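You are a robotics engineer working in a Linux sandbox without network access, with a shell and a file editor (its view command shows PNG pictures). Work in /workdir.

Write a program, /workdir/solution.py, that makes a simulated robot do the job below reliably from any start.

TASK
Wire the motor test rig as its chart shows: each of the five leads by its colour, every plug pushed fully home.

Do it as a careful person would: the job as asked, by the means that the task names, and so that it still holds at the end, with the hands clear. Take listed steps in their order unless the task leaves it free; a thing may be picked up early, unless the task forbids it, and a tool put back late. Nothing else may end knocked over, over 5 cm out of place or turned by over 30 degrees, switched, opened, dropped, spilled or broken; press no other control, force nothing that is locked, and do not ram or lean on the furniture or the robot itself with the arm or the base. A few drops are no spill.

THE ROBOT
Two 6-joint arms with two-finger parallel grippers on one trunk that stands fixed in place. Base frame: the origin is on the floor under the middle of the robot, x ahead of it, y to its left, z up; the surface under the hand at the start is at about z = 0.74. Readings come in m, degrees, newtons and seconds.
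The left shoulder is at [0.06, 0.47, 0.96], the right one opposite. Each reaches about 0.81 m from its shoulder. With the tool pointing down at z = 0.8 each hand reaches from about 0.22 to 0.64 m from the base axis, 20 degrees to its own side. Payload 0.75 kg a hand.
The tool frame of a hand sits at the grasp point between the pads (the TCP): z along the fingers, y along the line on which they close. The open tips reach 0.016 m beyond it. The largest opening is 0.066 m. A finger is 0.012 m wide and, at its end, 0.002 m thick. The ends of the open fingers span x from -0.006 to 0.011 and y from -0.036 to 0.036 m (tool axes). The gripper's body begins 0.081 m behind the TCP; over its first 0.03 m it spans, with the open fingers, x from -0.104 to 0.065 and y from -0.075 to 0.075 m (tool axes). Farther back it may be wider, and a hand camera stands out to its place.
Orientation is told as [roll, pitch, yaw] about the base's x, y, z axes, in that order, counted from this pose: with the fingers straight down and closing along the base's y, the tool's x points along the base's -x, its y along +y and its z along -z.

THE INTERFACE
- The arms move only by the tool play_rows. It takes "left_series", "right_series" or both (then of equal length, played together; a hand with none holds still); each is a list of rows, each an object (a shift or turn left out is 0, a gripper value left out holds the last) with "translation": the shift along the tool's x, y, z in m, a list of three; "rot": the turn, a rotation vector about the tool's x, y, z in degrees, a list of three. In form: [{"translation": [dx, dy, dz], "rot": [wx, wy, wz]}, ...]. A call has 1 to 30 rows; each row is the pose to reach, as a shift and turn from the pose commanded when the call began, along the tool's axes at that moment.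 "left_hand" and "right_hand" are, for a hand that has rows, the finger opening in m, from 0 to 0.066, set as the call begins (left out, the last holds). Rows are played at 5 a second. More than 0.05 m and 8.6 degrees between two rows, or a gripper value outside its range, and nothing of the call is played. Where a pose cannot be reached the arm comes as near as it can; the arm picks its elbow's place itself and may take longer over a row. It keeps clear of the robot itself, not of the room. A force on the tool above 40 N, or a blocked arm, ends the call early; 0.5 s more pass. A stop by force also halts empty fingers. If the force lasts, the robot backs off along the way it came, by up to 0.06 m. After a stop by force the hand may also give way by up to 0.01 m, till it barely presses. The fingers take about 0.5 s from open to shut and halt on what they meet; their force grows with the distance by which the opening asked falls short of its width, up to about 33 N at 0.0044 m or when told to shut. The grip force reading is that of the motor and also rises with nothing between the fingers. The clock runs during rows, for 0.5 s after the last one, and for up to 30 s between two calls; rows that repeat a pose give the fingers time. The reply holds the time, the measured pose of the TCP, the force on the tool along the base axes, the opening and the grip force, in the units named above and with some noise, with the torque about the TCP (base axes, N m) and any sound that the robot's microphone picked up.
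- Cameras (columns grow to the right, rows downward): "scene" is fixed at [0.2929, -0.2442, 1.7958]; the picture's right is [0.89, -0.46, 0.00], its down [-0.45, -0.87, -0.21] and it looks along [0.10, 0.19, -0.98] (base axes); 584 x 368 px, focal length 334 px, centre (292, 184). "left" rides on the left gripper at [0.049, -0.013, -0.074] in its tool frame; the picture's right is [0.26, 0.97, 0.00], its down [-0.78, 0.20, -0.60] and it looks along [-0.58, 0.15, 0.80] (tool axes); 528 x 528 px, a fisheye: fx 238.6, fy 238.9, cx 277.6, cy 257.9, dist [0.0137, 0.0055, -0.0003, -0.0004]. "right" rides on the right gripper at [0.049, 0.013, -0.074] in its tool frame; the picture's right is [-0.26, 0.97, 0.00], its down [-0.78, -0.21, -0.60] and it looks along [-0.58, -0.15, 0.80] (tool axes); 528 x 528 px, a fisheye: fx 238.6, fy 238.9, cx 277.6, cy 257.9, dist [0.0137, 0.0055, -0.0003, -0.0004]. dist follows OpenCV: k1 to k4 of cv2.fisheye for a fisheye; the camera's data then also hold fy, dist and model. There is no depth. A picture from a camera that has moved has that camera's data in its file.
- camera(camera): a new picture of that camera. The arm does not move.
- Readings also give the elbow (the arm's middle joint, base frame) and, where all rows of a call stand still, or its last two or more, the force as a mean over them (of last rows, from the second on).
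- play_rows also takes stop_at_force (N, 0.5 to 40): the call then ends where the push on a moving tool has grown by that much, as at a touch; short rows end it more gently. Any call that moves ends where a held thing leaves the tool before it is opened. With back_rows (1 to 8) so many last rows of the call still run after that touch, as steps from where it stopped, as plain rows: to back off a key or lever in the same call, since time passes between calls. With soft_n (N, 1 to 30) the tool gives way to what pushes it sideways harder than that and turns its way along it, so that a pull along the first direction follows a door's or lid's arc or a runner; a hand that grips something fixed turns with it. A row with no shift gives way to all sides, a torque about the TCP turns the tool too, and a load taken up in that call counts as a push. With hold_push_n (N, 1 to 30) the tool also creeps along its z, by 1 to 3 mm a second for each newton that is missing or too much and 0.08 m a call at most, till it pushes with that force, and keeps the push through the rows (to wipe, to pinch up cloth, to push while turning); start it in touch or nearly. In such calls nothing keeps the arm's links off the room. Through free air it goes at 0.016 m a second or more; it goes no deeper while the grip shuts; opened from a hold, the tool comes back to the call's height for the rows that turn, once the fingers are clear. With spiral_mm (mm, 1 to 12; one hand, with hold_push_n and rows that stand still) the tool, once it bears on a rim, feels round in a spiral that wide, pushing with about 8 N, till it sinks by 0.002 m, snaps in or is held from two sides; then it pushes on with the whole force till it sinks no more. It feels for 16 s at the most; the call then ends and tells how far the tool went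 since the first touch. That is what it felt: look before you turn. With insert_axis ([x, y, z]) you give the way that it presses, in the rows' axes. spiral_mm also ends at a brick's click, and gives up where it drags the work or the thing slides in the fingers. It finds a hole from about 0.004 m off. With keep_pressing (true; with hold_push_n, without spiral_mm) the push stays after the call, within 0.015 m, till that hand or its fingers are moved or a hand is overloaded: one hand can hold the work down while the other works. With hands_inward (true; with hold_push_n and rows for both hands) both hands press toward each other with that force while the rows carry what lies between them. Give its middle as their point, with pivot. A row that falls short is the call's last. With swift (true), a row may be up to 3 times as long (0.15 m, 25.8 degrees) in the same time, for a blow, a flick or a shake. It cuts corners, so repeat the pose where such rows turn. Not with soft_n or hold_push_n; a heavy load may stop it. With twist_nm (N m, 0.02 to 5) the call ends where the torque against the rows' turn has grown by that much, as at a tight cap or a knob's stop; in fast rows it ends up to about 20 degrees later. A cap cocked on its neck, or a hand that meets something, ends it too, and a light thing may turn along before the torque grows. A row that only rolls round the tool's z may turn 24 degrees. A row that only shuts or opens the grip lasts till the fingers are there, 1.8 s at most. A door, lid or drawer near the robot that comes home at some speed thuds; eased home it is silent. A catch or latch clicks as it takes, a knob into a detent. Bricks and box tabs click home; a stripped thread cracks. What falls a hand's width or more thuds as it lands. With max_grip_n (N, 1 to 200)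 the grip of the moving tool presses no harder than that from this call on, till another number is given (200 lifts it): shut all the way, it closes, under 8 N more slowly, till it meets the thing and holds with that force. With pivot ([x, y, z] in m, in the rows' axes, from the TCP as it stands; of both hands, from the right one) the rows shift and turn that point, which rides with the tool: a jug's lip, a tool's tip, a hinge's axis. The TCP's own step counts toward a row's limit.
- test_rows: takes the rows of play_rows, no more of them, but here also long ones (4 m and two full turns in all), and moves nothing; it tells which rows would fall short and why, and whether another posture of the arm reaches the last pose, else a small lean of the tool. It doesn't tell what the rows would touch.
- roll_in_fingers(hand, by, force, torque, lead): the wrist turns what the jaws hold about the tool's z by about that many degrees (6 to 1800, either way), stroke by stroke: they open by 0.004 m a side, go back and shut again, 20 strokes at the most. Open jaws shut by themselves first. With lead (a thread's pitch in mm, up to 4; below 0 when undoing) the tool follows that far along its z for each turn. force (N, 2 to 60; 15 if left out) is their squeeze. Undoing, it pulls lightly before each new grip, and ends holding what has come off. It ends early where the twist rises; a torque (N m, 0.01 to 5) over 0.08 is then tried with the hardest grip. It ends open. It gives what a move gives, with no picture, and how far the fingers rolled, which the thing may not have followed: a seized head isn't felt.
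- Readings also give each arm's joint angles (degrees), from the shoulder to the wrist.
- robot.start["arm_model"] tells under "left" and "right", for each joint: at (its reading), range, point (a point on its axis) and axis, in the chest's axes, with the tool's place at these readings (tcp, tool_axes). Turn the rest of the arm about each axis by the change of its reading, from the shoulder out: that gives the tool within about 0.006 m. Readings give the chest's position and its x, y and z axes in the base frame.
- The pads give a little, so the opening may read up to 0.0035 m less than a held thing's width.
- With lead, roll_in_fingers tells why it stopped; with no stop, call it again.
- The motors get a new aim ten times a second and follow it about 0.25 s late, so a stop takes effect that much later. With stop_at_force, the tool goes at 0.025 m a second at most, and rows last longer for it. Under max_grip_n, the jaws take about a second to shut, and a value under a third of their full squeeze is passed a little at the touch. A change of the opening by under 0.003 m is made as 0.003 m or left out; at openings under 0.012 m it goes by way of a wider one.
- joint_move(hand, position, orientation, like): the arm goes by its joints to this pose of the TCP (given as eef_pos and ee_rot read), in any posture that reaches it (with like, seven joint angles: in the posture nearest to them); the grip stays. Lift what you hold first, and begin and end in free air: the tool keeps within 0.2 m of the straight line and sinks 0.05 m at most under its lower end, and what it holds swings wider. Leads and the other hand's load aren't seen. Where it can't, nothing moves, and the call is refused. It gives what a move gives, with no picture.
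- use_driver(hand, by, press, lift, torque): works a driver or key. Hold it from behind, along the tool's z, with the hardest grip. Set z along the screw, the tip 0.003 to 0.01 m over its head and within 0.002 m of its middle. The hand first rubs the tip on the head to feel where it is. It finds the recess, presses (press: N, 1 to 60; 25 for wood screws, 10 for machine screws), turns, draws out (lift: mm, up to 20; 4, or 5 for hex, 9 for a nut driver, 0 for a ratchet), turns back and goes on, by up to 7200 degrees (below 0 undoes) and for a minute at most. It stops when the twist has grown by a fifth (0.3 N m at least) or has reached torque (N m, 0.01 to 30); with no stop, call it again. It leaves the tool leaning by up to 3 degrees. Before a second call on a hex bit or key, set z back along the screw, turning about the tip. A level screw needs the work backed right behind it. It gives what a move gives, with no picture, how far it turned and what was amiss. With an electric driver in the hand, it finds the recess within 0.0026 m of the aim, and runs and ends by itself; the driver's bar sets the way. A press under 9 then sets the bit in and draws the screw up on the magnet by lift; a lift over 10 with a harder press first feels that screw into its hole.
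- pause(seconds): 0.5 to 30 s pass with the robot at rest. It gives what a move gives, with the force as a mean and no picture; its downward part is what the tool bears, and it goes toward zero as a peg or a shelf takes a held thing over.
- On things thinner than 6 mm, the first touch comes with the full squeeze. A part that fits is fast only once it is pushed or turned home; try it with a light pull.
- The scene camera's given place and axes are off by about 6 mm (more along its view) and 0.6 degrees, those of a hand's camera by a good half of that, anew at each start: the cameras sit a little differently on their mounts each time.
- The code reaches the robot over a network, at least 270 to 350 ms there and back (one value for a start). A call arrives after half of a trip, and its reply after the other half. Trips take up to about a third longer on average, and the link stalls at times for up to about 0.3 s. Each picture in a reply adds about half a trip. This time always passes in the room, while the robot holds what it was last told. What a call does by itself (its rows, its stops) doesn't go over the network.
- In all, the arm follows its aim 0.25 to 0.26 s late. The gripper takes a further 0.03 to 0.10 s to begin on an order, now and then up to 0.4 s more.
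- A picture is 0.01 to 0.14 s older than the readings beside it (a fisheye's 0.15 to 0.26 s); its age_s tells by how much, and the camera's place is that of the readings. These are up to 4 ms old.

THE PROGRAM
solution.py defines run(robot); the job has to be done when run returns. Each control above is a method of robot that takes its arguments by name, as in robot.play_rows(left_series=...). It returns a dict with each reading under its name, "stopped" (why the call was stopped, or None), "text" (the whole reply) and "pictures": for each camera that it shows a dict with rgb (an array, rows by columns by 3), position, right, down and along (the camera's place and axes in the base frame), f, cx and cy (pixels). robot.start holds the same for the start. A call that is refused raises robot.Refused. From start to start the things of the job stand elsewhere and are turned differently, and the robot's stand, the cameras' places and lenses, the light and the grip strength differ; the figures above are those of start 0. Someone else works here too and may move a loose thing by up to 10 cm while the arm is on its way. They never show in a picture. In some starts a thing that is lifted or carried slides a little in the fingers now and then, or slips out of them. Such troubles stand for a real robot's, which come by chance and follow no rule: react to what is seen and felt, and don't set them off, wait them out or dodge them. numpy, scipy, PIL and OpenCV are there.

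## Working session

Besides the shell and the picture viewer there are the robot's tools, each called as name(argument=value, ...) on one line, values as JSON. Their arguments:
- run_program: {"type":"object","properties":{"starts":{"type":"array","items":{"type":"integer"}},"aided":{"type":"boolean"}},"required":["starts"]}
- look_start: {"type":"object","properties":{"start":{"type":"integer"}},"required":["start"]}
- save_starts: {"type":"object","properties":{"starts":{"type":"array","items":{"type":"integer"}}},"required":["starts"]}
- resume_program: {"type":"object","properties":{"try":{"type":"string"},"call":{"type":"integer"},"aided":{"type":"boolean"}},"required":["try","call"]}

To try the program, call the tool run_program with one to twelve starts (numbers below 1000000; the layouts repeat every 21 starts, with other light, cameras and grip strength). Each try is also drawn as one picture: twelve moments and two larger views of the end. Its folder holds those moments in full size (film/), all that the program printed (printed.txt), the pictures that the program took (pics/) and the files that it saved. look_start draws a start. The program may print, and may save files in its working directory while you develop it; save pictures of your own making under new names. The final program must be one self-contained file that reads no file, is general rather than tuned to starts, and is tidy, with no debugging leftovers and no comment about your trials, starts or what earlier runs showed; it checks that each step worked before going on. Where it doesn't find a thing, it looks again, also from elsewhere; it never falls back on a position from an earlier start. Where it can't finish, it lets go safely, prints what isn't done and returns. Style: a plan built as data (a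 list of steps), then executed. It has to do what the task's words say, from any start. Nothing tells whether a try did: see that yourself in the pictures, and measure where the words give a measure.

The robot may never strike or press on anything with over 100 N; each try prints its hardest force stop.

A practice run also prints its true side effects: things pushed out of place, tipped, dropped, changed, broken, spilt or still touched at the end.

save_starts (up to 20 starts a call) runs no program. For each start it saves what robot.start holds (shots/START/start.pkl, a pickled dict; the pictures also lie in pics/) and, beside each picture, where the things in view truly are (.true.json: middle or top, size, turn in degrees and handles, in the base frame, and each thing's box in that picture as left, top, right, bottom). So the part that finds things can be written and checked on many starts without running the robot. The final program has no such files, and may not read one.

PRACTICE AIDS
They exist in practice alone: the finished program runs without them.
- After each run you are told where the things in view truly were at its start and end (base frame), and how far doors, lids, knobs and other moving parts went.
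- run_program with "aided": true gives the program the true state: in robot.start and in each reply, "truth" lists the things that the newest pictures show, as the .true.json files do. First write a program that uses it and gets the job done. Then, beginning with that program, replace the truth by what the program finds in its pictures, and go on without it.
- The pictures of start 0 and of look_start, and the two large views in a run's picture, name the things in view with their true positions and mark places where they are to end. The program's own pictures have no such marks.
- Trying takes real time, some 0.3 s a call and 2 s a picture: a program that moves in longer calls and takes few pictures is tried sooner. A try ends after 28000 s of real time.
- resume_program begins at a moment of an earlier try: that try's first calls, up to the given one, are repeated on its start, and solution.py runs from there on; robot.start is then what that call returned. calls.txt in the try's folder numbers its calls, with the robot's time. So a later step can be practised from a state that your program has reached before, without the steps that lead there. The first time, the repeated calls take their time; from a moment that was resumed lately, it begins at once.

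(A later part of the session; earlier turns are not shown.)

```bash
cd /workdir; ls; ls dev dev/parts; wc -l dev/parts/*; cat dev/mk.sh; cat dev/parts/00_head* dev/parts/10_geometry* dev/parts/20_kin*
```

```text
dev
pics
runs
shots
solution.py
start0
v
dev:
__pycache__
ba.pkl
ba.py
core.py
exp6.py
exp7.py
fing.py
geo.py
inhand.pkl
kinfit.py
lib.py
lk.py
loc.pkl
logger.py
mk.sh
mos.npy
parts
parts_v1
scale.py
spy.py
stiff.py
t1.py
t10.py
t11.py
t12.py
t13.py
t14.py
t15.py
t16.py
t17.py
t18.py
t2.py
t3.py
t4.py
t5.py
t6.py
t7.py
t8.py
t9.py
t_cal.py

dev/parts:
00_head.py
10_geometry.py
20_kinematics.py
30_calibration.py
35_plugs.py
40_arm.py
50_job.py
   34 dev/parts/00_head.py
  135 dev/parts/10_geometry.py
   84 dev/parts/20_kinematics.py
  222 dev/parts/30_calibration.py
  200 dev/parts/35_plugs.py
  192 dev/parts/40_arm.py
  463 dev/parts/50_job.py
 1330 total
#!/bin/bash
cd /workdir/dev; cat parts/*.py > ../solution.py
[ "$1" = final ] || cat logger.py >> ../solution.py
python -m py_compile ../solution.py && wc -l ../solution.py; rm -rf ../__pycache__
"""Wire the motor test rig: five leads, ten plugs, thirteen sockets in a row.

Everything is reckoned in the rig's frame: the origin lies on the mat under the middle of the
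face plates, x points into the rig, y to the left and z up. The hand cameras find that frame
and, with each picture of the rig, calibrate the soft arms against it.
"""
from collections import Counter, deque, namedtuple

import cv2
import numpy as np
from scipy.ndimage import gaussian_filter, map_coordinates
from scipy.spatial.transform import Rotation

HANDS = ("left", "right")
SIDE = {"left": 1, "right": -1}

# The chart: which two sockets each lead joins.
CHART = {"red": ("SUPPLY PLUS", "AMMETER 10 A"),
         "yellow": ("AMMETER COM", "CONTROLLER POWER"),
         "black": ("SUPPLY MINUS", "CONTROLLER GND"),
         "blue": ("CONTROLLER OUT A", "MOTOR A"),
         "purple": ("CONTROLLER OUT B", "MOTOR B")}

# The rig's front, from left to right.
SOCKETS = ("SUPPLY EARTH", "SUPPLY MINUS", "SUPPLY PLUS", "AMMETER 10 A", "AMMETER mA", "AMMETER COM",
           "CONTROLLER GND", "CONTROLLER POWER", "CONTROLLER OUT A", "CONTROLLER OUT B",
           "MOTOR A", "MOTOR B", "MOTOR TACHO")
WIRING = {SOCKETS.index(name): colour for colour, names in CHART.items() for name in names}
SOCKET_Y = (303 - np.array([0, 48, 96, 163, 207, 251, 316, 360, 404, 448, 514, 560, 606])) / 1000
SOCKET_X, SOCKET_Z, SOCKET_RADIUS = -0.0009, 0.048, 0.0107
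HOLE_Z, RED_SOCKET = 0.0484, 2
FRAMED_PLATES = ((0.1623, 0.0297), (0.0084, -0.1664), (-0.1877, -0.3262))
PLATE_Z = (0.005, 0.0741)


# ---------------------------------------------------------------- geometry

def turn(rotvec):
    return cv2.Rodrigues(np.asarray(rotvec, float))[0]


def turn_of(matrix):
    return Rotation.from_matrix(matrix).as_rotvec()


def about_x(angle):
    c, s = np.cos(angle), np.sin(angle)
    return np.array([[1, 0, 0], [0, c, -s], [0, s, c]])


def about_y(angle):
    c, s = np.cos(angle), np.sin(angle)
    return np.array([[c, 0, s], [0, 1, 0], [-s, 0, c]])


def about_z(angle):
    c, s = np.cos(angle), np.sin(angle)
    return np.array([[c, -s, 0], [s, c, 0], [0, 0, 1.0]])


def unit(vectors):
    return vectors / (np.linalg.norm(vectors, axis=-1, keepdims=True) + 1e-12)


def wrap(angle):
    return (angle + np.pi) % (2 * np.pi) - np.pi


class Pose:
    """A place p and axes R (as columns)."""

    def __init__(self, p, R):
        self.p, self.R = np.asarray(p, float), R

    def __matmul__(self, other):
        return Pose(self.p + self.R @ other.p, self.R @ other.R)

    def inverse(self):
        return Pose(-self.R.T @ self.p, self.R.T)

    def apply(self, points):
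        return self.p + np.asarray(points) @ self.R.T

    def shifted(self, shift):
        return Pose(self.p + shift, self.R)

    def nudged(self, step):
        """Shifted by step[:3] and turned about its own place by the rotation vector step[3:]."""
        return Pose(self.p + step[:3], turn(step[3:6]) @ self.R)

    def step_to(self, other):
        return np.r_[other.p - self.p, turn_of(other.R @ self.R.T)]


class View:
    """A picture, its lens and the pose of its camera."""

    def __init__(self, picture, pose=None):
        self.picture, self.rgb = picture, picture["rgb"]
        self.focal = np.array([picture["f"], picture.get("fy", picture["f"])])
        self.centre = np.array([picture["cx"], picture["cy"]])
        self.dist = picture.get("dist")
        if pose is None:
            u, _, vt = np.linalg.svd(np.array([picture["right"], picture["down"], picture["along"]]).T)
            pose = Pose(picture["position"], u @ vt)
        self.pose = pose

    def at(self, pose):
        return View(self.picture, pose)

    def project(self, points):
        q = (np.asarray(points) - self.pose.p) @ self.pose.R
        if self.dist is None:
            return q[..., :2] / np.maximum(q[..., 2:], 1e-3) * self.focal + self.centre
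        radius = np.hypot(q[..., 0], q[..., 1]) + 1e-12
        angle = np.arctan2(radius, q[..., 2])
        k, a2 = self.dist, angle * angle
        bent = angle * (1 + a2 * (k[0] + a2 * (k[1] + a2 * (k[2] + a2 * k[3]))))
        return q[..., :2] * (bent / radius)[..., None] * self.focal + self.centre

    def covers(self, pixels):
        size = np.array(self.rgb.shape[1::-1])
        inside = np.all((pixels > 3) & (pixels < size - 4), axis=-1)
        if self.dist is None:
            return inside
        return inside & (np.linalg.norm(pixels - self.centre, axis=-1) < 1.1 * self.focal[0])


def sample(image, pixels):
    pixels = pixels.astype(np.float32)
    return cv2.remap(image, pixels[..., 0], pixels[..., 1], cv2.INTER_LINEAR)


Outline = namedtuple("Outline", "points along lighter")


def find_edges(view, image, outline, reach):
    """Seek a dark-to-light edge within reach pixels of each outline point: found, pixel, normal."""
    pixels = view.project(outline.points)
    tangent = unit(view.project(outline.points + 1e-4 * unit(outline.along)) - pixels)
    normal = np.stack([-tangent[:, 1], tangent[:, 0]], 1)
    spread = ((view.project(outline.points + 1e-4 * unit(outline.lighter)) - pixels) * normal).sum(1)
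    normal *= np.where(spread < 0, -1, 1)[:, None]
    offsets = np.arange(-reach - 1.5, reach + 1.6, 0.5)
    probes = (pixels[:, None, None] + offsets[None, :, None, None] * normal[:, None, None]
              + np.array([-1, 0, 1])[None, None, :, None] * tangent[:, None, None])
    profile = map_coordinates(image, [probes[..., 1], probes[..., 0]], order=1).mean(2)
    contrast = (profile[:, 4:] - profile[:, :-4]) / (profile[:, 4:] + profile[:, :-4] + 12)
    slope, offsets = profile[:, 3:-1] - profile[:, 1:-3], offsets[2:-2]
    best = 1 + np.argmax((slope * (contrast > 0.1) * (1 - 0.4 * (offsets / reach) ** 2))[:, 1:-1], 1)
    rows = np.arange(len(pixels))
    before, peak, after = (slope[rows, best + k] for k in (-1, 0, 1))
    offset = offsets[best] + 0.5 * np.clip(0.5 * (before - after) / np.minimum(before - 2 * peak + after, -1e-3), -1, 1)
    found = ((contrast[rows, best] > 0.1) & (peak >= np.maximum(before, after))
             & (np.abs(spread) > 0.045) & view.covers(pixels))
    return found, pixels + offset[:, None] * normal, normal


def robust_fit(residuals, start, mean, prior, scale, rounds=4):
    """Gauss-Newton with Cauchy weights and a Gaussian prior: estimate, data's information, residuals."""
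    x = np.array(start, float)
    for _ in range(rounds):
        r = residuals(x)
        jacobian = np.stack([(residuals(x + 1e-6 * e) - r) / 1e-6 for e in np.eye(len(x))], 1)
        weighted = jacobian.T / (scale ** 2 + r ** 2)
        information = weighted @ jacobian
        x = x - np.linalg.solve(information + prior, weighted @ r + prior @ (x - mean))
    return x, information, residuals(x)


# ---------------------------------------------------------------- the arms' kinematics

DOWN = np.diag([-1.0, 1.0, -1.0])
UPPER_ARM, FOREARM, HAND_LENGTH = np.array([0.0595, 0, 0.3]), 0.3, 0.1997
STIFFNESS = np.array([60, 190, 200, 34, 90, 6.0])
JOINT_RANGE = np.radians([[-170, 170], [-100, 67], [5, 172], [-165, 165], [0, 122], [-168, 168]])


def tool_axes(yaw, tilt, roll=0.0):
    """Fingers leaning forward by tilt, rolled about the forward line, which heads along yaw (radians)."""
    return about_z(yaw) @ about_x(roll) @ about_y(-tilt) @ DOWN


def shoulder_of(hand):
    return np.array([0.06, 0.47 * SIDE[hand], 0.96])


def linkage(hand, q):
    """The tool's pose in the base frame, and a point on each joint's axis and its direction."""
    sign, shoulder = -SIDE[hand], shoulder_of(hand)
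    waist = about_z(sign * q[0])
    elbow = shoulder + waist @ about_y(q[1]) @ UPPER_ARM
    forearm = waist @ about_y(q[1] + q[2]) @ about_z(sign * q[3])
    wrist = elbow + FOREARM * forearm[:, 2]
    R = forearm @ about_y(q[4]) @ about_z(sign * q[5])
    points = np.array([shoulder, shoulder, elbow, wrist, wrist, wrist])
    axes = np.array([[0, 0, sign], waist[:, 1], waist[:, 1], sign * forearm[:, 2], forearm[:, 1], sign * R[:, 2]])
    return Pose(wrist + HAND_LENGTH * R[:, 2], R), points, axes


def forward(hand, q):
    return linkage(hand, q)[0]


def jacobian(hand, q):
    pose, points, axes = linkage(hand, q)
    return np.vstack([np.cross(axes, pose.p - points).T, axes.T])


def gravity_load(hand, q):
    """Roughly the torque (N m) that the arm's weight puts on each joint."""
    pose, points, axes = linkage(hand, q)
    weights = (((points[1] + points[2]) / 2, 7.8, 2), ((points[2] + points[3]) / 2, 6.9, 3),
               (pose.apply([-0.01, 0, -0.11]), 7.8, 6))
    load = np.zeros(6)
    for centre, weight, joints in weights:
        lever = centre - points[:joints]
        load[:joints] += weight * (axes[:joints, 1] * lever[:, 0] - axes[:joints, 0] * lever[:, 1])
    return load


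def wrist_of(hand, q):
    """The wrist's centre, from the shoulder."""
    return linkage(hand, q)[1][3] - shoulder_of(hand)


def reach_for(hand, wrist):
    """The first three joint angles that put the wrist there, elbow up; stretched if it is too far."""
    upper = np.linalg.norm(UPPER_ARM)
    span = np.clip(np.linalg.norm(wrist), 0.05, upper + FOREARM - 1e-6)
    azimuth, lean = np.arctan2(wrist[1], wrist[0]), np.arctan2(np.hypot(wrist[0], wrist[1]), wrist[2])
    first = lean - np.arccos((upper ** 2 + span ** 2 - FOREARM ** 2) / (2 * upper * span))
    first -= np.arctan2(UPPER_ARM[0], UPPER_ARM[2])
    second = lean + np.arccos((FOREARM ** 2 + span ** 2 - upper ** 2) / (2 * FOREARM * span))
    return np.array([-SIDE[hand] * azimuth, first, second - first])


def inverse(hand, pose):
    """Joint angles for a tool pose in the base frame."""
    sign, arm = -SIDE[hand], reach_for(hand, pose.p - HAND_LENGTH * pose.R[:, 2] - shoulder_of(hand))
    M = (about_z(sign * arm[0]) @ about_y(arm[1] + arm[2])).T @ pose.R
    return np.r_[arm, sign * np.arctan2(M[1, 2], M[0, 2]), np.arccos(np.clip(M[2, 2], -1, 1)),
                 sign * np.arctan2(M[2, 1], -M[2, 0])]


def within_range(q):
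    return bool(np.all((q > JOINT_RANGE[:, 0]) & (q < JOINT_RANGE[:, 1])))


def read_pose(reply, hand):
    angles = Rotation.from_euler("xyz", reply[hand + "_ee_rot"], degrees=True)
    return Pose(reply[hand + "_eef_pos"], angles.as_matrix() @ DOWN)
```

```bash
cd /workdir; cat dev/parts/30_cal* dev/parts/35_plugs*
```

```text
# ---------------------------------------------------------------- seeing the rig and the fingers

def rig_outline():
    """The rims of the sockets and the borders of the framed face plates."""
    parts = []
    angles = np.arange(20) * np.pi / 10
    radial = np.stack([0 * angles, np.cos(angles), np.sin(angles)], 1)
    for y in SOCKET_Y:
        parts.append(([SOCKET_X, y, SOCKET_Z] + SOCKET_RADIUS * radial, radial))
    for left, right in FRAMED_PLATES:
        for z, up in zip(PLATE_Z, (1, -1)):
            parts.append((np.linspace([0, left - 0.006, z], [0, right + 0.006, z], 24), np.tile([0, 0, up], (24, 1))))
        for y, inward in ((left, -1), (right, 1)):
            parts.append((np.linspace([0, y, 0.01], [0, y, 0.064], 9), np.tile([0, inward, 0], (9, 1))))
    points, lighter = (np.vstack(column).astype(float) for column in zip(*parts))
    return Outline(points, np.cross(lighter, [1, 0, 0]), lighter)


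RIG_OUTLINE = rig_outline()


def plate_image(view):
    """Light where the grey plates are; sockets of any colour, frames and the mat are darker."""
    return gaussian_filter(view.rgb.min(2).astype(np.float32), 0.6)


def find_discs(view, depth):
    """Dark discs on the upright plane x = depth: their (y, z) on it and their pixels."""
    cell = 0.0015
    z, y = np.meshgrid(SOCKET_Z + np.arange(0.09, -0.09, -cell), np.arange(0.55, -0.55, -cell), indexing="ij")
    pixels = view.project(np.stack([np.full_like(z, depth), y, z], -1))
    image = np.log(sample(plate_image(view), pixels) + 8)

    def mean_over(mask):
        return cv2.filter2D(image, -1, (mask / mask.sum()).astype(np.float32))

    score = np.zeros_like(image)
    for radius in (0.0088, 0.0107, 0.013):
        half = int(1.45 * radius / cell) + 1
        dy, dx = np.mgrid[-half:half + 1, -half:half + 1]
        distance, angle = np.hypot(dx, dy) * cell / radius, np.arctan2(dy, dx)
        disc, ring = (distance > 0.3) & (distance < 0.85), (distance > 1.1) & (distance < 1.45)
        whole = mean_over(disc)
        sectors = [np.cos(angle - k * np.pi / 4) > 0.92 for k in range(8)]
        steps = [mean_over(ring & s) - np.maximum(mean_over(disc & s), whole) for s in sectors]
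        score = np.maximum(score, np.min(steps, 0))
    score = cv2.GaussianBlur(score, (0, 0), 1)
    peaks = (score == cv2.dilate(score, np.ones((13, 13)))) & (score > 0.2)
    return np.stack([y[peaks], z[peaks]], 1), pixels[peaks]


def match_sockets(view, depth, window):
    """Lay the row's pattern over the discs: the best score, its lead over other rows, {socket: pixel}."""
    places, pixels = find_discs(view, depth)
    rgb = cv2.blur(view.rgb, (5, 5)).astype(float)[pixels[:, 1].astype(int), pixels[:, 0].astype(int)]
    red = rgb[:, 0] > 1.5 * rgb[:, 1] + 5
    rows = []
    for a, b in np.argwhere(places[:, None, 0] - places[None, :, 0] > 0.03):
        span = places[b] - places[a]
        if abs(span[1]) > 0.15 * abs(span[0]) + 0.002:
            continue
        scale = span[0] / (SOCKET_Y[None] - SOCKET_Y[:, None] + 1e-9)
        for i, j in np.argwhere((scale > 0.82) & (scale < 1.22) & (abs(places[a, 0] - SOCKET_Y) < window)[:, None]):
            row = places[a] + span * ((SOCKET_Y - SOCKET_Y[i]) / (SOCKET_Y[j] - SOCKET_Y[i]))[:, None]
            gaps = np.linalg.norm(row[:, None] - places[None], axis=2)
            nearest, fit = gaps.argmin(1), np.clip(1 - (gaps.min(1) / 0.008) ** 2, 0, 1)
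            score = fit @ np.where(red[nearest], np.where(np.arange(13) == RED_SOCKET, 3, -2), 1)
            rows.append((score, {k: nearest[k] for k in np.flatnonzero(fit)}))
    if not rows:
        return 0, 0, {}
    score, best = max(rows, key=lambda row: row[0])
    rival = max((s for s, row in rows if not set(row.items()) & set(best.items())), default=0)
    return score, score - rival, {k: pixels[n] for k, n in best.items()}


def locate_by_rig(view, tool, covariance):
    """Refine a hand's pose from its picture of the rig: the pose and the picture's information, or None."""
    mount, prior = tool.inverse() @ view.pose, np.linalg.inv(covariance)
    doubt = np.sqrt(np.trace(covariance[:3, :3]))

    def moved(step):
        return view.at(tool.nudged(step) @ mount)

    step, reaches = np.zeros(6), (3, 2, 2)
    if doubt > 0.004:
        depths = (-0.04, 0, 0.04) if doubt > 0.03 else (0,)
        score, lead, matches = max((match_sockets(view, d, 0.02 + 3 * doubt) for d in depths), key=lambda m: m[0])
        if score < 2.5 or lead < 0.8:
            return None
        centres = np.array([[SOCKET_X, SOCKET_Y[k], SOCKET_Z] for k in matches])
        seen = np.array(list(matches.values()))
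        for scale in (30, 6, 1.5):
            step = robust_fit(lambda x: (moved(x).project(centres) - seen).ravel(), step, 0, prior, scale)[0]
        reaches = (4, 4, 3, 2, 2)
    image = plate_image(view)
    for reach in reaches:
        found, pixels, normals = find_edges(moved(step), image, RIG_OUTLINE, reach)
        if found.sum() < 25:
            return None

        def misses(x):
            return ((moved(x).project(RIG_OUTLINE.points[found]) - pixels[found]) * normals[found]).sum(1)

        step, information, left_over = robust_fit(misses, step, 0, prior, 0.2 * reach)
    if np.mean(np.abs(left_over) < 0.7) < 0.6:
        return None
    step = robust_fit(misses, step, step, 0.02 * prior, 0.4, rounds=3)[0]
    return tool.nudged(step), 0.4 * information


def finger_outline(opening):
    """The edges round the two fingertips, in the tool frame."""
    edges = (((0.0096, 0.0016, 0.016), (0.0158, 0.0145, -0.014), (1, 0.5, 0), 16),
             ((0.0096, 0, 0.016), (-0.0007, 0, 0.016), (0, -1, 0.3), 6),
             ((-0.0007, 0, 0.016), (-0.0036, 0, -0.014), (-0.3, -1, 0), 16))
    parts = []
    for mirror in np.array([[1, -1, 1], [1, 1, 1]]):
        for start, end, lighter, count in edges:
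            along = np.subtract(end, start)
            points = start + along * np.linspace(0.15, 0.85, count)[:, None] + [0, opening / 2, 0]
            parts.append([v * mirror for v in (points, np.tile(along, (count, 1)), np.tile(lighter, (count, 1)))])
    return Outline(*(np.vstack(column).astype(float) for column in zip(*parts)))


def fit_mount(views, mount, opening):
    """Where the camera truly sits on its hand, from the outline of the open fingers; None if unclear."""
    image = gaussian_filter(np.max([v.rgb[..., 1] for v in views], 0).astype(np.float32), 0.6)
    outline, prior = finger_outline(opening), np.diag(np.r_[[0.005] * 3, [0.003] * 3] ** -2.0)

    def moved(step):
        return views[0].at(mount.nudged(step))

    def contrast(step):
        light, dark = (moved(step).project(outline.points + s * 0.0012 * unit(outline.lighter)) for s in (1, -1))
        return np.log((sample(image, light[None]) + 10) / (sample(image, dark[None]) + 10)).clip(-0.5, 0.7).sum()

    grid = np.mgrid[-0.012:0.0121:0.002, -0.012:0.0121:0.002, -0.015:0.0151:0.003].reshape(3, -1).T
    step = max((np.r_[mount.R @ shift, 0, 0, 0] for shift in grid), key=contrast)
    for reach in (6, 4, 2):
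        found, pixels, normals = find_edges(moved(step), image, outline, reach)
        step, _, left_over = robust_fit(
            lambda x: ((moved(x).project(outline.points) - pixels) * normals).sum(1)[found], step, 0, prior, 0.2 * reach)
    return mount.nudged(step) if np.sum(np.abs(left_over) < 0.7) > 0.6 * len(found) else None


class Calibration:
    """Turns joint readings into true tool poses in the rig's frame, and learns from each sight of the rig.

    Unknowns: the rig's place and heading; for each arm its joint offsets, the joints' give under
    the arm's weight, and a small shift and turn of the tool.
    """
    RIG_GUESS = np.array([0.53, 0.0, 0.74, 0.0])
    SPREAD = np.r_[0.04, 0.08, 0.004, 0.02,
                   np.tile(np.r_[0.012, 0.015, 0.02, 0.035, 0.035, 0.035, 0, 0.0015, 0.002, 0.012, 0.006, 0.004,
                                 [0.0025] * 3, [0.008] * 3], 2)] + 1e-9
    USUAL_LOAD = np.array([0, 5.5, 2.9, 0, 0, 0])
    UNMODELLED = np.diag(np.r_[[0.0006] * 3, [0.003] * 3] ** 2)

    def __init__(self):
        self.values = np.zeros(len(self.SPREAD))
        self.covariance = np.diag(self.SPREAD ** 2)
        self.sightings = []
        self.local = dict.fromkeys(HANDS)

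    @staticmethod
    def block(hand):
        return slice(4, 22) if hand == "left" else slice(22, 40)

    def base(self):
        """The robot's base frame, as seen from the rig."""
        place = self.RIG_GUESS + self.values[:4]
        return Pose(place[:3], about_z(place[3])).inverse()

    def modelled(self, hand, q):
        own, load = self.values[self.block(hand)], gravity_load(hand, q) - self.USUAL_LOAD
        return self.base() @ forward(hand, q + own[:6] + own[6:12] * load) @ Pose(own[12:15], turn(own[15:18]))

    def sensitivity(self, hand, q):
        pose, both = self.modelled(hand, q), np.kron(np.eye(2), self.base().R)
        joints = both @ jacobian(hand, q)
        result = np.zeros((6, len(self.values)))
        result[:3, :3] = -self.base().R
        result[:, 3] = -np.r_[-pose.p[1], pose.p[0], 0, 0, 0, 1]
        result[:, self.block(hand)] = np.hstack([joints, joints * (gravity_load(hand, q) - self.USUAL_LOAD),
                                                 np.kron(np.eye(2), pose.R)])
        return result

    def pose(self, hand, q):
        pose = self.modelled(hand, q)
        if self.local[hand] is None:
            return pose
        seen_at, correction = self.local[hand]
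        return pose.nudged(correction * np.exp(-np.sum((q - seen_at) ** 2) / 0.5))

    def joints(self, hand, pose):
        """The readings at which the tool truly stands at this pose."""
        aim = pose
        for _ in range(3):
            q = inverse(hand, self.base().inverse() @ aim)
            aim = aim.nudged(self.pose(hand, q).step_to(pose).clip(-0.1, 0.1))
        return inverse(hand, self.base().inverse() @ aim)

    def doubt(self, hand, q):
        sensitivity = self.sensitivity(hand, q)
        return sensitivity @ self.covariance @ sensitivity.T + 2 * self.UNMODELLED

    def learn(self, hand, q, pose, information):
        weight = np.linalg.solve(np.eye(6) + information @ self.UNMODELLED, information)
        self.sightings.append((hand, q, pose, weight))
        for _ in range(3 if len(self.sightings) < 8 else 1):
            total, pull = np.diag(self.SPREAD ** -2.0), -self.values / self.SPREAD ** 2
            for seen_hand, seen_q, seen_pose, seen_weight in self.sightings:
                miss = self.modelled(seen_hand, seen_q).step_to(seen_pose)
                sensitivity = self.sensitivity(seen_hand, seen_q)
                trust = 1 if seen_pose is pose else 1 / (1 + miss @ seen_weight @ miss / 30)
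                total = total + trust * sensitivity.T @ seen_weight @ sensitivity
                pull = pull + trust * sensitivity.T @ seen_weight @ miss
            self.covariance = np.linalg.inv(total)
            self.values = self.values + self.covariance @ pull
        self.local[hand] = q, self.UNMODELLED @ weight @ self.modelled(hand, q).step_to(pose)



# ---------------------------------------------------------------- seeing the plugs

# A plug's frame: the origin in the middle of its body, x toward the pin.
BODY_END, PIN_TIP, TAIL_END, LYING_Z = 0.0133, 0.027, -0.021, 0.006
PIN_LENGTH = PIN_TIP - BODY_END

# Hues as (log red/green, log blue/green) against the mat's, and the mix of channels that shows each lead best.
HUES = {"red": (1.35, 0.08), "yellow": (0.55, -0.75), "blue": (-0.08, 0.7), "purple": (0.9, 0.9),
        "mat": (0, 0), "grey": (0.42, 0.18), "steel": (0.2, 0.36)}
TINTS = {"red": (1, -1, 0), "yellow": (0.6, 0.4, -1), "blue": (-0.3, -0.7, 1), "purple": (0.3, -1, 0.7),
         "black": (0, -1, 0)}


def plug_body():
    """The front and back rims of the body, a square with rounded corners."""
    angles = np.arange(48) * np.pi / 24
    section = np.stack([np.cos(angles), np.sin(angles)], 1)
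    section *= 0.006 / np.linalg.norm(section, 3.6, axis=1, keepdims=True)
    return np.vstack([np.c_[np.full(48, x), section] for x in (BODY_END, -BODY_END)])


PLUG_BODY = plug_body()


class Colours:
    """What each pixel of a picture shows, judged against the green mat."""

    def __init__(self, rgb):
        rgb = cv2.GaussianBlur(rgb.astype(np.float32), (0, 0), 0.6)
        green = (rgb[..., 1] > 1.25 * rgb[..., 0] + 3) & (rgb[..., 1] > rgb[..., 2])
        mat = np.median(rgb[green], 0) if green.sum() > 500 else np.float32([85, 130, 103])
        self.level = (rgb + 8) / (mat + 8)
        hue = np.log(self.level[..., ::2] / self.level[..., 1:2])
        near = {name: np.exp(-np.linalg.norm(hue - np.float32(h), axis=2) / 0.06) for name, h in HUES.items()}
        total = sum(near.values()) + 1e-30
        self.share = {name: value / total for name, value in near.items()}
        weight = np.float32(green) + 1e-4
        around = cv2.GaussianBlur(self.level[..., 1] * weight, (0, 0), 10) / cv2.GaussianBlur(weight, (0, 0), 10)
        dark = np.clip((0.68 - self.level[..., 1] / np.maximum(around, 0.35)) / 0.16, 0, 1)
        self.share["black"] = dark * (1 - sum(self.share[name] for name in TINTS if name != "black"))

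    def edge_image(self, colour, inside):
        """Dark where this colour is, scaled by the pixels known to show it."""
        tint = self.level @ np.float32(TINTS[colour])
        own = np.median(sample(tint, inside[None]))
        span = -own if colour == "black" else own
        return np.clip(30 + 100 * (own - tint) / max(span, 0.1), 0, None)


def plug_outline(view, plug):
    """The body's silhouette in the plug's frame, without the part that the tail hides."""
    eye, pixels = plug.inverse().apply(view.pose.p), view.project(plug.apply(PLUG_BODY))
    hull = cv2.convexHull(pixels.astype(np.float32), returnPoints=False)[:, 0]
    points, along = [], []
    for i, j in zip(hull, np.roll(hull, -1)):
        count = max(1, int(np.linalg.norm(pixels[i] - pixels[j]) / 1.5))
        points.append(PLUG_BODY[i] + (PLUG_BODY[j] - PLUG_BODY[i]) * (np.arange(count)[:, None] + 0.5) / count)
        along.append(np.tile(PLUG_BODY[j] - PLUG_BODY[i], (count, 1)))
    points, along = np.vstack(points), np.vstack(along)
    outward = np.cross(along, points - eye)
    outward *= np.sign((outward * points).sum(1))[:, None]
    tail = np.linspace([-BODY_END - 0.001, 0, 0], [TAIL_END - 0.007, 0, 0], 12)
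    clear = np.linalg.norm(np.cross(tail - eye, unit(points - eye)[:, None]), axis=2).min(1) > 0.0045
    return Outline(points[clear], along[clear], outward[clear])


def fit_plug(sights, colour, guess, spread, reaches=(4, 3, 2), usable=None):
    """Fit a plug to its outline in (view, colours) pairs: its pose and the share of the outline that agrees.

    spread tells how far it may lie from the guess, along and about its own axes. A seventh
    unknown is the fraction of a pixel by which its colour bleeds outward.
    """
    def moved(step):
        return guess @ Pose(step[:3], turn(step[3:6]))

    inside = np.linspace([-0.008, 0, 0.003], [0.008, 0, 0.003], 15)
    images = [colours.edge_image(colour, view.project(guess.apply(inside))) for view, colours in sights]
    step, prior = np.zeros(7), np.diag(np.r_[spread, 0.15] ** -2)
    for reach in reaches:
        plug, edges, sought = moved(step), [], 0
        for (view, _), image in zip(sights, images):
            points, along, outward = plug_outline(view, plug)
            placed = Outline(plug.apply(points), along @ plug.R.T, outward @ plug.R.T)
            found, pixels, normals = find_edges(view, image, placed, reach)
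            wanted = usable(placed) if usable else np.ones(len(points), bool)
            found, sought = found & wanted, sought + wanted.sum()
            edges.append((view, points[found], pixels[found], normals[found]))

        def misses(x):
            return x[6] + np.concatenate([((view.project(moved(x).apply(points)) - pixels) * normals).sum(1)
                                          for view, points, pixels, normals in edges])

        step, _, left_over = robust_fit(misses, step, 0, prior, 0.25 * reach, rounds=3)
    return moved(step), np.sum(np.abs(left_over) < 0.7) / max(sought, 1)


def match_plug(view, share, plug, shifts):
    """How well a plug, shifted by each of shifts, covers a patch of its colour and no more."""
    points, _, outward = (column[::2] for column in plug_outline(view, plug))
    tail = np.linspace([-BODY_END - 0.003, 0, 0], [TAIL_END - 0.007, 0, 0], 6)
    pin = np.linspace([BODY_END + 0.008, 0, 0], [PIN_TIP, 0, 0], 4)

    def mean(places):
        return sample(share, view.project(plug.apply(places) + shifts[:, None])).mean(1)

    inner, outer = points - 0.0018 * unit(outward), points + 0.0025 * unit(outward)
    return 0.75 * mean(inner) + 0.25 * mean(tail) - 0.8 * mean(outer) - 0.2 * mean(pin)


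def lying(x, y, yaw):
    return Pose([x, y, LYING_Z], about_z(yaw))


def heading(plug):
    return np.arctan2(plug.R[1, 0], plug.R[0, 0])


MAT_CELL = 0.002
MAT = np.stack(np.meshgrid(np.arange(-0.37, -0.004, MAT_CELL), np.arange(-0.56, 0.56, MAT_CELL), [LYING_Z],
                           indexing="ij"), -1)[:, :, 0]
LYING_SPREAD = (0.004, 0.004, 0.0005, 0.05, 0.02, 0.15)
CLOSE_SPREAD = (0.004, 0.004, 0.0015, 0.1, 0.06, 0.1)
HELD_SPREAD = (0.0012, 0.0004, 0.001, 0.005, 0.09, 0.005)
SEATED_SPREAD = (0.003, 0.0008, 0.0006, 0.2, 0.02, 0.02)
Sighting = namedtuple("Sighting", "colour pose score")


def mat_cell(plug):
    return tuple(np.clip((plug.p[:2] - MAT[0, 0, :2]) / MAT_CELL, 0, np.array(MAT.shape[:2]) - 1).astype(int))


def disc(diameter):
    size = int(round(diameter / MAT_CELL)) | 1
    return cv2.getStructuringElement(cv2.MORPH_ELLIPSE, (size, size))


def find_plugs(view, colours):
    """The plugs that lie on the mat in this picture."""
    pixels, offset = view.project(MAT), MAT - view.pose.p
    usable = view.covers(pixels) & (np.hypot(offset[..., 0], offset[..., 1]) < -1.9 * offset[..., 2])
    shifts = np.mgrid[-0.008:0.0081:0.002, -0.008:0.0081:0.002, 0:1].reshape(3, -1).T
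    sightings = []
    for colour in CHART:
        share = colours.share[colour].astype(np.float32)
        patch = sample(share, pixels) * usable
        thick = cv2.erode(np.uint8(patch > 0.5), disc(0.009))
        count, _, stats, centres = cv2.connectedComponentsWithStats(thick)
        for blob in range(1, count):
            if not 3 <= stats[blob, cv2.CC_STAT_AREA] <= 260:
                continue
            x, y = MAT[0, 0, :2] + centres[blob, ::-1] * MAT_CELL
            guess = best_lying(view, share, x, y, np.radians(np.arange(0, 360, 15)), shifts)[0]
            guess, score = best_lying(view, share, *guess.p[:2], heading(guess) + np.radians([-8, -4, 0, 4, 8]), shifts / 2)
            if score > 0.45:
                pose, agreement = fit_plug([(view, colours)], colour, guess, LYING_SPREAD)
                if agreement > 0.35:
                    sightings.append(Sighting(colour, pose, score * (0.5 + 0.5 * agreement)))
    return sightings


def best_lying(view, share, x, y, yaws, shifts):
    scores = np.array([match_plug(view, share, lying(x, y, yaw), shifts) for yaw in yaws])
    i, j = np.unravel_index(scores.argmax(), scores.shape)
    return lying(x, y, yaws[i]).shifted(shifts[j]), scores[i, j]


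def leads_on_mat(view, colours):
    """Where the picture shows a lead on the mat, and where it shows the mat clearly enough to tell."""
    pixels, offset = view.project(MAT), MAT - view.pose.p
    leads = sample(sum(colours.share[colour] for colour in CHART).astype(np.float32), pixels) > 0.5
    hidden = cv2.dilate(cv2.erode(np.uint8(leads), disc(0.026)), disc(0.05)) > 0
    return leads, ~hidden & view.covers(pixels) & (np.hypot(offset[..., 0], offset[..., 1]) < -1.5 * offset[..., 2])


def fit_held_plug(view, colour, guess, opening):
    """Fit a plug between the fingers; the view and the poses are in the tool frame."""
    def clear_of_fingers(outline):
        depths = np.arange(-0.02, 0.03 if colour == "black" else 0.0001, 0.001)
        probes = outline.points[:, None] + unit(outline.points - view.pose.p)[:, None] * depths[:, None]
        x, y, back = probes[..., 0], np.abs(probes[..., 1]), 0.016 - probes[..., 2]
        return ~np.any((back > -0.0007) & (x < 0.0103 + 0.21 * back) & (x > -0.0014 - 0.1 * back) & (y > opening / 2), 1)

    return fit_plug([(view, Colours(view.rgb))], colour, guess, HELD_SPREAD, (7, 5, 3, 2, 2), clear_of_fingers)


def plug_at(socket, depth, roll=0.0):
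    """A plug in line with a socket, its pin this deep inside."""
    return Pose([SOCKET_X - PIN_TIP + depth, SOCKET_Y[socket], HOLE_Z], about_x(roll))


def pin_depth(view, colours, socket):
    """How deep a plug of the chart's colour sits in a socket; None if none shows there."""
    colour, depths = WIRING[socket], np.arange(0.003, PIN_LENGTH + 0.002, 0.001)
    share = colours.share[colour].astype(np.float32)
    scores = match_plug(view, share, plug_at(socket, 0), depths[:, None] * [1, 0, 0])
    plug, agreement = fit_plug([(view, colours)], colour, plug_at(socket, depths[scores.argmax()]), SEATED_SPREAD)
    return plug.p[0] + PIN_TIP - SOCKET_X if scores.max() > 0.3 and agreement > 0.25 else None
```

```bash
cd /workdir; cat dev/parts/40_arm*
```

```text
# ---------------------------------------------------------------- moving an arm

class Setback(Exception):
    """A step didn't work out this time."""


class Halted(Setback):
    """A move was refused, or ended before its last row."""


# Corners of the gripper in the tool frame, and the rig's tiers, the chart and a shelf as boxes in the rig's frame.
GRIPPER = np.array([[x, side * y, z] for side in (1, -1) for x, y, z in (
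    (-0.104, 0.028, -0.081), (-0.104, 0.028, -0.14), (-0.06, 0.028, -0.081), (-0.035, 0.075, -0.081),
    (0.045, 0.075, -0.081), (0.068, 0.03, -0.068), (0.085, 0.03, -0.11), (0.022, 0.045, -0.035),
    (-0.005, 0.025, -0.03), (-0.008, 0.04, -0.06))])
OBSTACLES = np.array([[[-1, -1, -1], [1, 1, 0]], [[0, -0.335, 0], [1, 0.335, 0.078]], [[0.045, -0.335, 0], [1, 0.335, 0.14]],
                      [[0.15, -1, 0], [1, 1, 1]], [[-0.02, -1, 0.3], [1, -0.2, 1]]])
TRAVEL_HEIGHT = 0.1
WAIST_TORQUE = 7.0  # N m; under more the soft waist trails so far that the arm counts as blocked


def clearance(tool):
    points = tool.apply(GRIPPER)[:, None]
    return np.maximum(OBSTACLES[:, 0] - points, points - OBSTACLES[:, 1]).max(2).min()


class Arm:
    """One arm, moved by true tool poses in the rig's frame, with its sag and friction made up for."""

    def __init__(self, robot, hand, calibration):
        self.robot, self.hand, self.calibration = robot, hand, calibration
        self.load = None  # the plug in the fingers, with its pose in the tool frame
        self.snapped = False
        self.note(robot.start)
        self.given_mount = read_pose(robot.start, hand).inverse() @ View(robot.start["pictures"][hand]).pose
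        self.mount = self.given_mount
        self.lag_error = np.zeros((2, 6))
        self.command, self.in_step = self.q, False

    def note(self, reply):
        self.q = inverse(self.hand, read_pose(reply, self.hand))
        self.opening = reply[self.hand + "_opening"]
        self.snapped |= "snap" in reply["text"]

    def call(self, control, **arguments):
        try:
            reply = control(**arguments)
        except self.robot.Refused as refusal:
            raise Halted(f"refused: {refusal}") from refusal
        self.note(reply)
        if reply["stopped"]:
            self.command, self.in_step = self.q - self.lags(self.q).mean(0), False
            raise Halted(reply["stopped"])

    @property
    def pose(self):
        return self.calibration.pose(self.hand, self.q)

    def joints(self, pose):
        return self.calibration.joints(self.hand, pose)

    def lags(self, q):
        """By how much each joint rests beyond its command after turning up (row 0) or down (row 1)."""
        shoulder = 0.2 + 0.26 * gravity_load(self.hand, q)[1]
        usual = [[-0.12, 0.25, -0.05, -0.2, -0.22, -0.2], [0.2, shoulder, 0.8, 0.35, 0.32, 0.2]]
        return np.radians(usual) + self.lag_error

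    def jump(self, pose):
        """Go by the robot's own joint move, after which the commanded pose is known exactly."""
        q = self.joints(pose)
        command = q - self.lags(q).mean(0)
        aim = forward(self.hand, command)
        angles = Rotation.from_matrix(aim.R @ DOWN).as_euler("xyz", degrees=True)
        self.call(self.robot.joint_move, hand=self.hand, position=aim.p.tolist(), orientation=angles.tolist(),
                  like=np.insert(np.degrees(command), 2, 0).tolist())
        self.command, self.in_step = command, True

    def play(self, commands, opening=None):
        """Play joint commands as rows; long steps between them are split."""
        series, last = [], self.command
        for command in commands:
            step = forward(self.hand, last).step_to(forward(self.hand, command))
            parts = 1 + int(max(np.linalg.norm(step[:3]) / 0.043, np.linalg.norm(step[3:]) / 0.13))
            series += list(np.linspace(last, command, parts + 1)[1:])
            last = command
        fingers = {} if opening is None else {self.hand + "_hand": opening}
        for first in range(0, len(series), 30):
            here, batch = forward(self.hand, self.command).inverse(), series[first:first + 30]
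            steps = [here @ forward(self.hand, command) for command in batch]
            rows = [{"translation": s.p.tolist(), "rot": np.degrees(turn_of(s.R)).tolist()} for s in steps]
            self.call(self.robot.play_rows, **{self.hand + "_series": rows}, **fingers)
            self.command = batch[-1]

    def follow(self, path, opening=None):
        """Lead the joints through these readings."""
        start, lag, last, commands = self.q, self.q - self.command, self.q, []
        heading = np.zeros(6)
        for q in path:
            moving = np.abs(q - last) > np.radians(0.03)
            heading, last = np.where(moving, np.sign(q - last), heading), np.where(moving, q, last)
            up, down = self.lags(q)
            commands.append(q - np.where(heading > 0, up, np.where(heading < 0, down, lag)))
        self.play(commands + commands[-1:], opening)
        return start, heading

    def strain(self, pose):
        """How awkward a pose is for this arm: 0 is easy, infinity out of reach or too near something."""
        if clearance(pose) < 0.004:
            return np.inf
        q = self.joints(pose)
        span, bend = np.linalg.norm(wrist_of(self.hand, q)), np.degrees(q[4])
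        if span > 0.587 or bend < 11 or not within_range(q):
            return np.inf
        return (max(span - 0.55, 0) / 0.025) ** 2 + (max(24 - bend, 0) / 9) ** 2

    def line(self, start, goal, stride):
        step = start.step_to(goal)
        count = 1 + int(max(np.linalg.norm(step[:3]) / stride, np.linalg.norm(step[3:]) / (5 * stride)))
        return [self.joints(start.nudged(step * k / count)) for k in range(1, count + 1)]

    def transit(self, start, goal):
        """The wrist goes straight and turns joint by joint; the path arches if the hand would dip."""
        first, last = self.joints(start), self.joints(goal)
        count = 2 + int(max(np.linalg.norm(goal.p - start.p) / 0.028, np.abs(last - first).max() / 0.11))
        eased = (1 - np.cos(np.linspace(0, np.pi, count + 1)[1:])) / 2
        near, far = wrist_of(self.hand, first), wrist_of(self.hand, last)
        room, height = min(0.02, clearance(start), clearance(goal)), min(start.p[2], goal.p[2], TRAVEL_HEIGHT)
        for arch in (0, 0.015, 0.03, 0.05, 0.08):
            bulge = np.array([-0.7 * arch, 0, arch])
            path = [np.r_[reach_for(self.hand, near + t * (far - near) + np.sin(np.pi * t) * bulge),
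                          (first + t * (last - first))[3:]] for t in eased]
            poses = [self.calibration.pose(self.hand, q) for q in path]
            if all(clearance(pose) > room - 0.002 and pose.p[2] > height - 0.008 for pose in poses):
                break
        return path

    def travel(self, pose, opening=None):
        """Go up, across over the plugs and leads, and down to a pose."""
        if not self.in_step:
            self.glide(self.pose.shifted([0, 0, max(TRAVEL_HEIGHT + 0.02 - self.pose.p[2], 0)]), 0.02)
            self.jump(self.pose.shifted([-0.01, 0, 0.01]))
        here = self.pose
        start, goal = (end.shifted([0, 0, max(TRAVEL_HEIGHT - end.p[2], 0)]) for end in (here, pose))
        self.follow(self.line(here, start, 0.02) + self.transit(start, goal) + self.line(goal, pose, 0.012), opening)

    def glide(self, pose, stride=0.008, opening=None):
        """Go to a pose on a straight line, and learn how the joints lag."""
        start, heading = self.follow(self.line(self.pose, pose, stride), opening)
        surprise = (self.q - self.command - self.lags(self.q)).clip(-0.006, 0.006)
        moved = (self.q - start) * heading > np.radians(0.15)
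        self.lag_error += 0.5 * surprise * np.array([moved & (heading > 0), moved & (heading < 0)])
        self.lag_error = self.lag_error.clip(-0.02, 0.02)

    def press(self, pose, point, force, rows=3):
        """Aim at a pose with the joints wound up so that a point of the tool pushes along +x with this force.

        What the waist can't bear is pushed along the arm instead, and so partly sideways.
        """
        q = self.joints(pose)
        tool, push = forward(self.hand, q), self.calibration.base().R.T @ [force, 0, 0]
        lever = tool.apply(point) - shoulder_of(self.hand)
        torque = np.cross(lever, push)[2]
        push[1] += (np.clip(torque, -WAIST_TORQUE, WAIST_TORQUE) - torque) / lever[0]
        wrench = np.r_[push, np.cross(tool.R @ point, push)]
        up, down = self.lags(q)
        lag = np.where(self.joints(pose.shifted([0.002, 0, 0])) > q, up, down) if force else (up + down) / 2
        command = q - lag + jacobian(self.hand, q).T @ wrench / STIFFNESS
        self.play([*np.linspace(self.command, command, rows + 1)[1:], command])

    def grip(self, opening):
        self.play([self.command] * 3, opening)

    def photograph(self):
        """A picture, and the joint readings at which it was taken."""
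        view = View(self.robot.camera(camera=self.hand)["pictures"][self.hand])
        self.q = inverse(self.hand, view.pose @ self.given_mount.inverse())
        return view, self.q

    def look(self):
        """Take a picture, calibrate on the rig if it shows, and return the view in the rig's frame."""
        view, q = self.photograph()
        self.sight(view, q)
        return view.at(self.pose @ self.mount)

    def sight(self, view, q):
        tool = self.calibration.modelled(self.hand, q)
        located = locate_by_rig(view.at(tool @ self.mount), tool, self.calibration.doubt(self.hand, q))
        if located:
            self.calibration.learn(self.hand, q, *located)
        return located is not None
```

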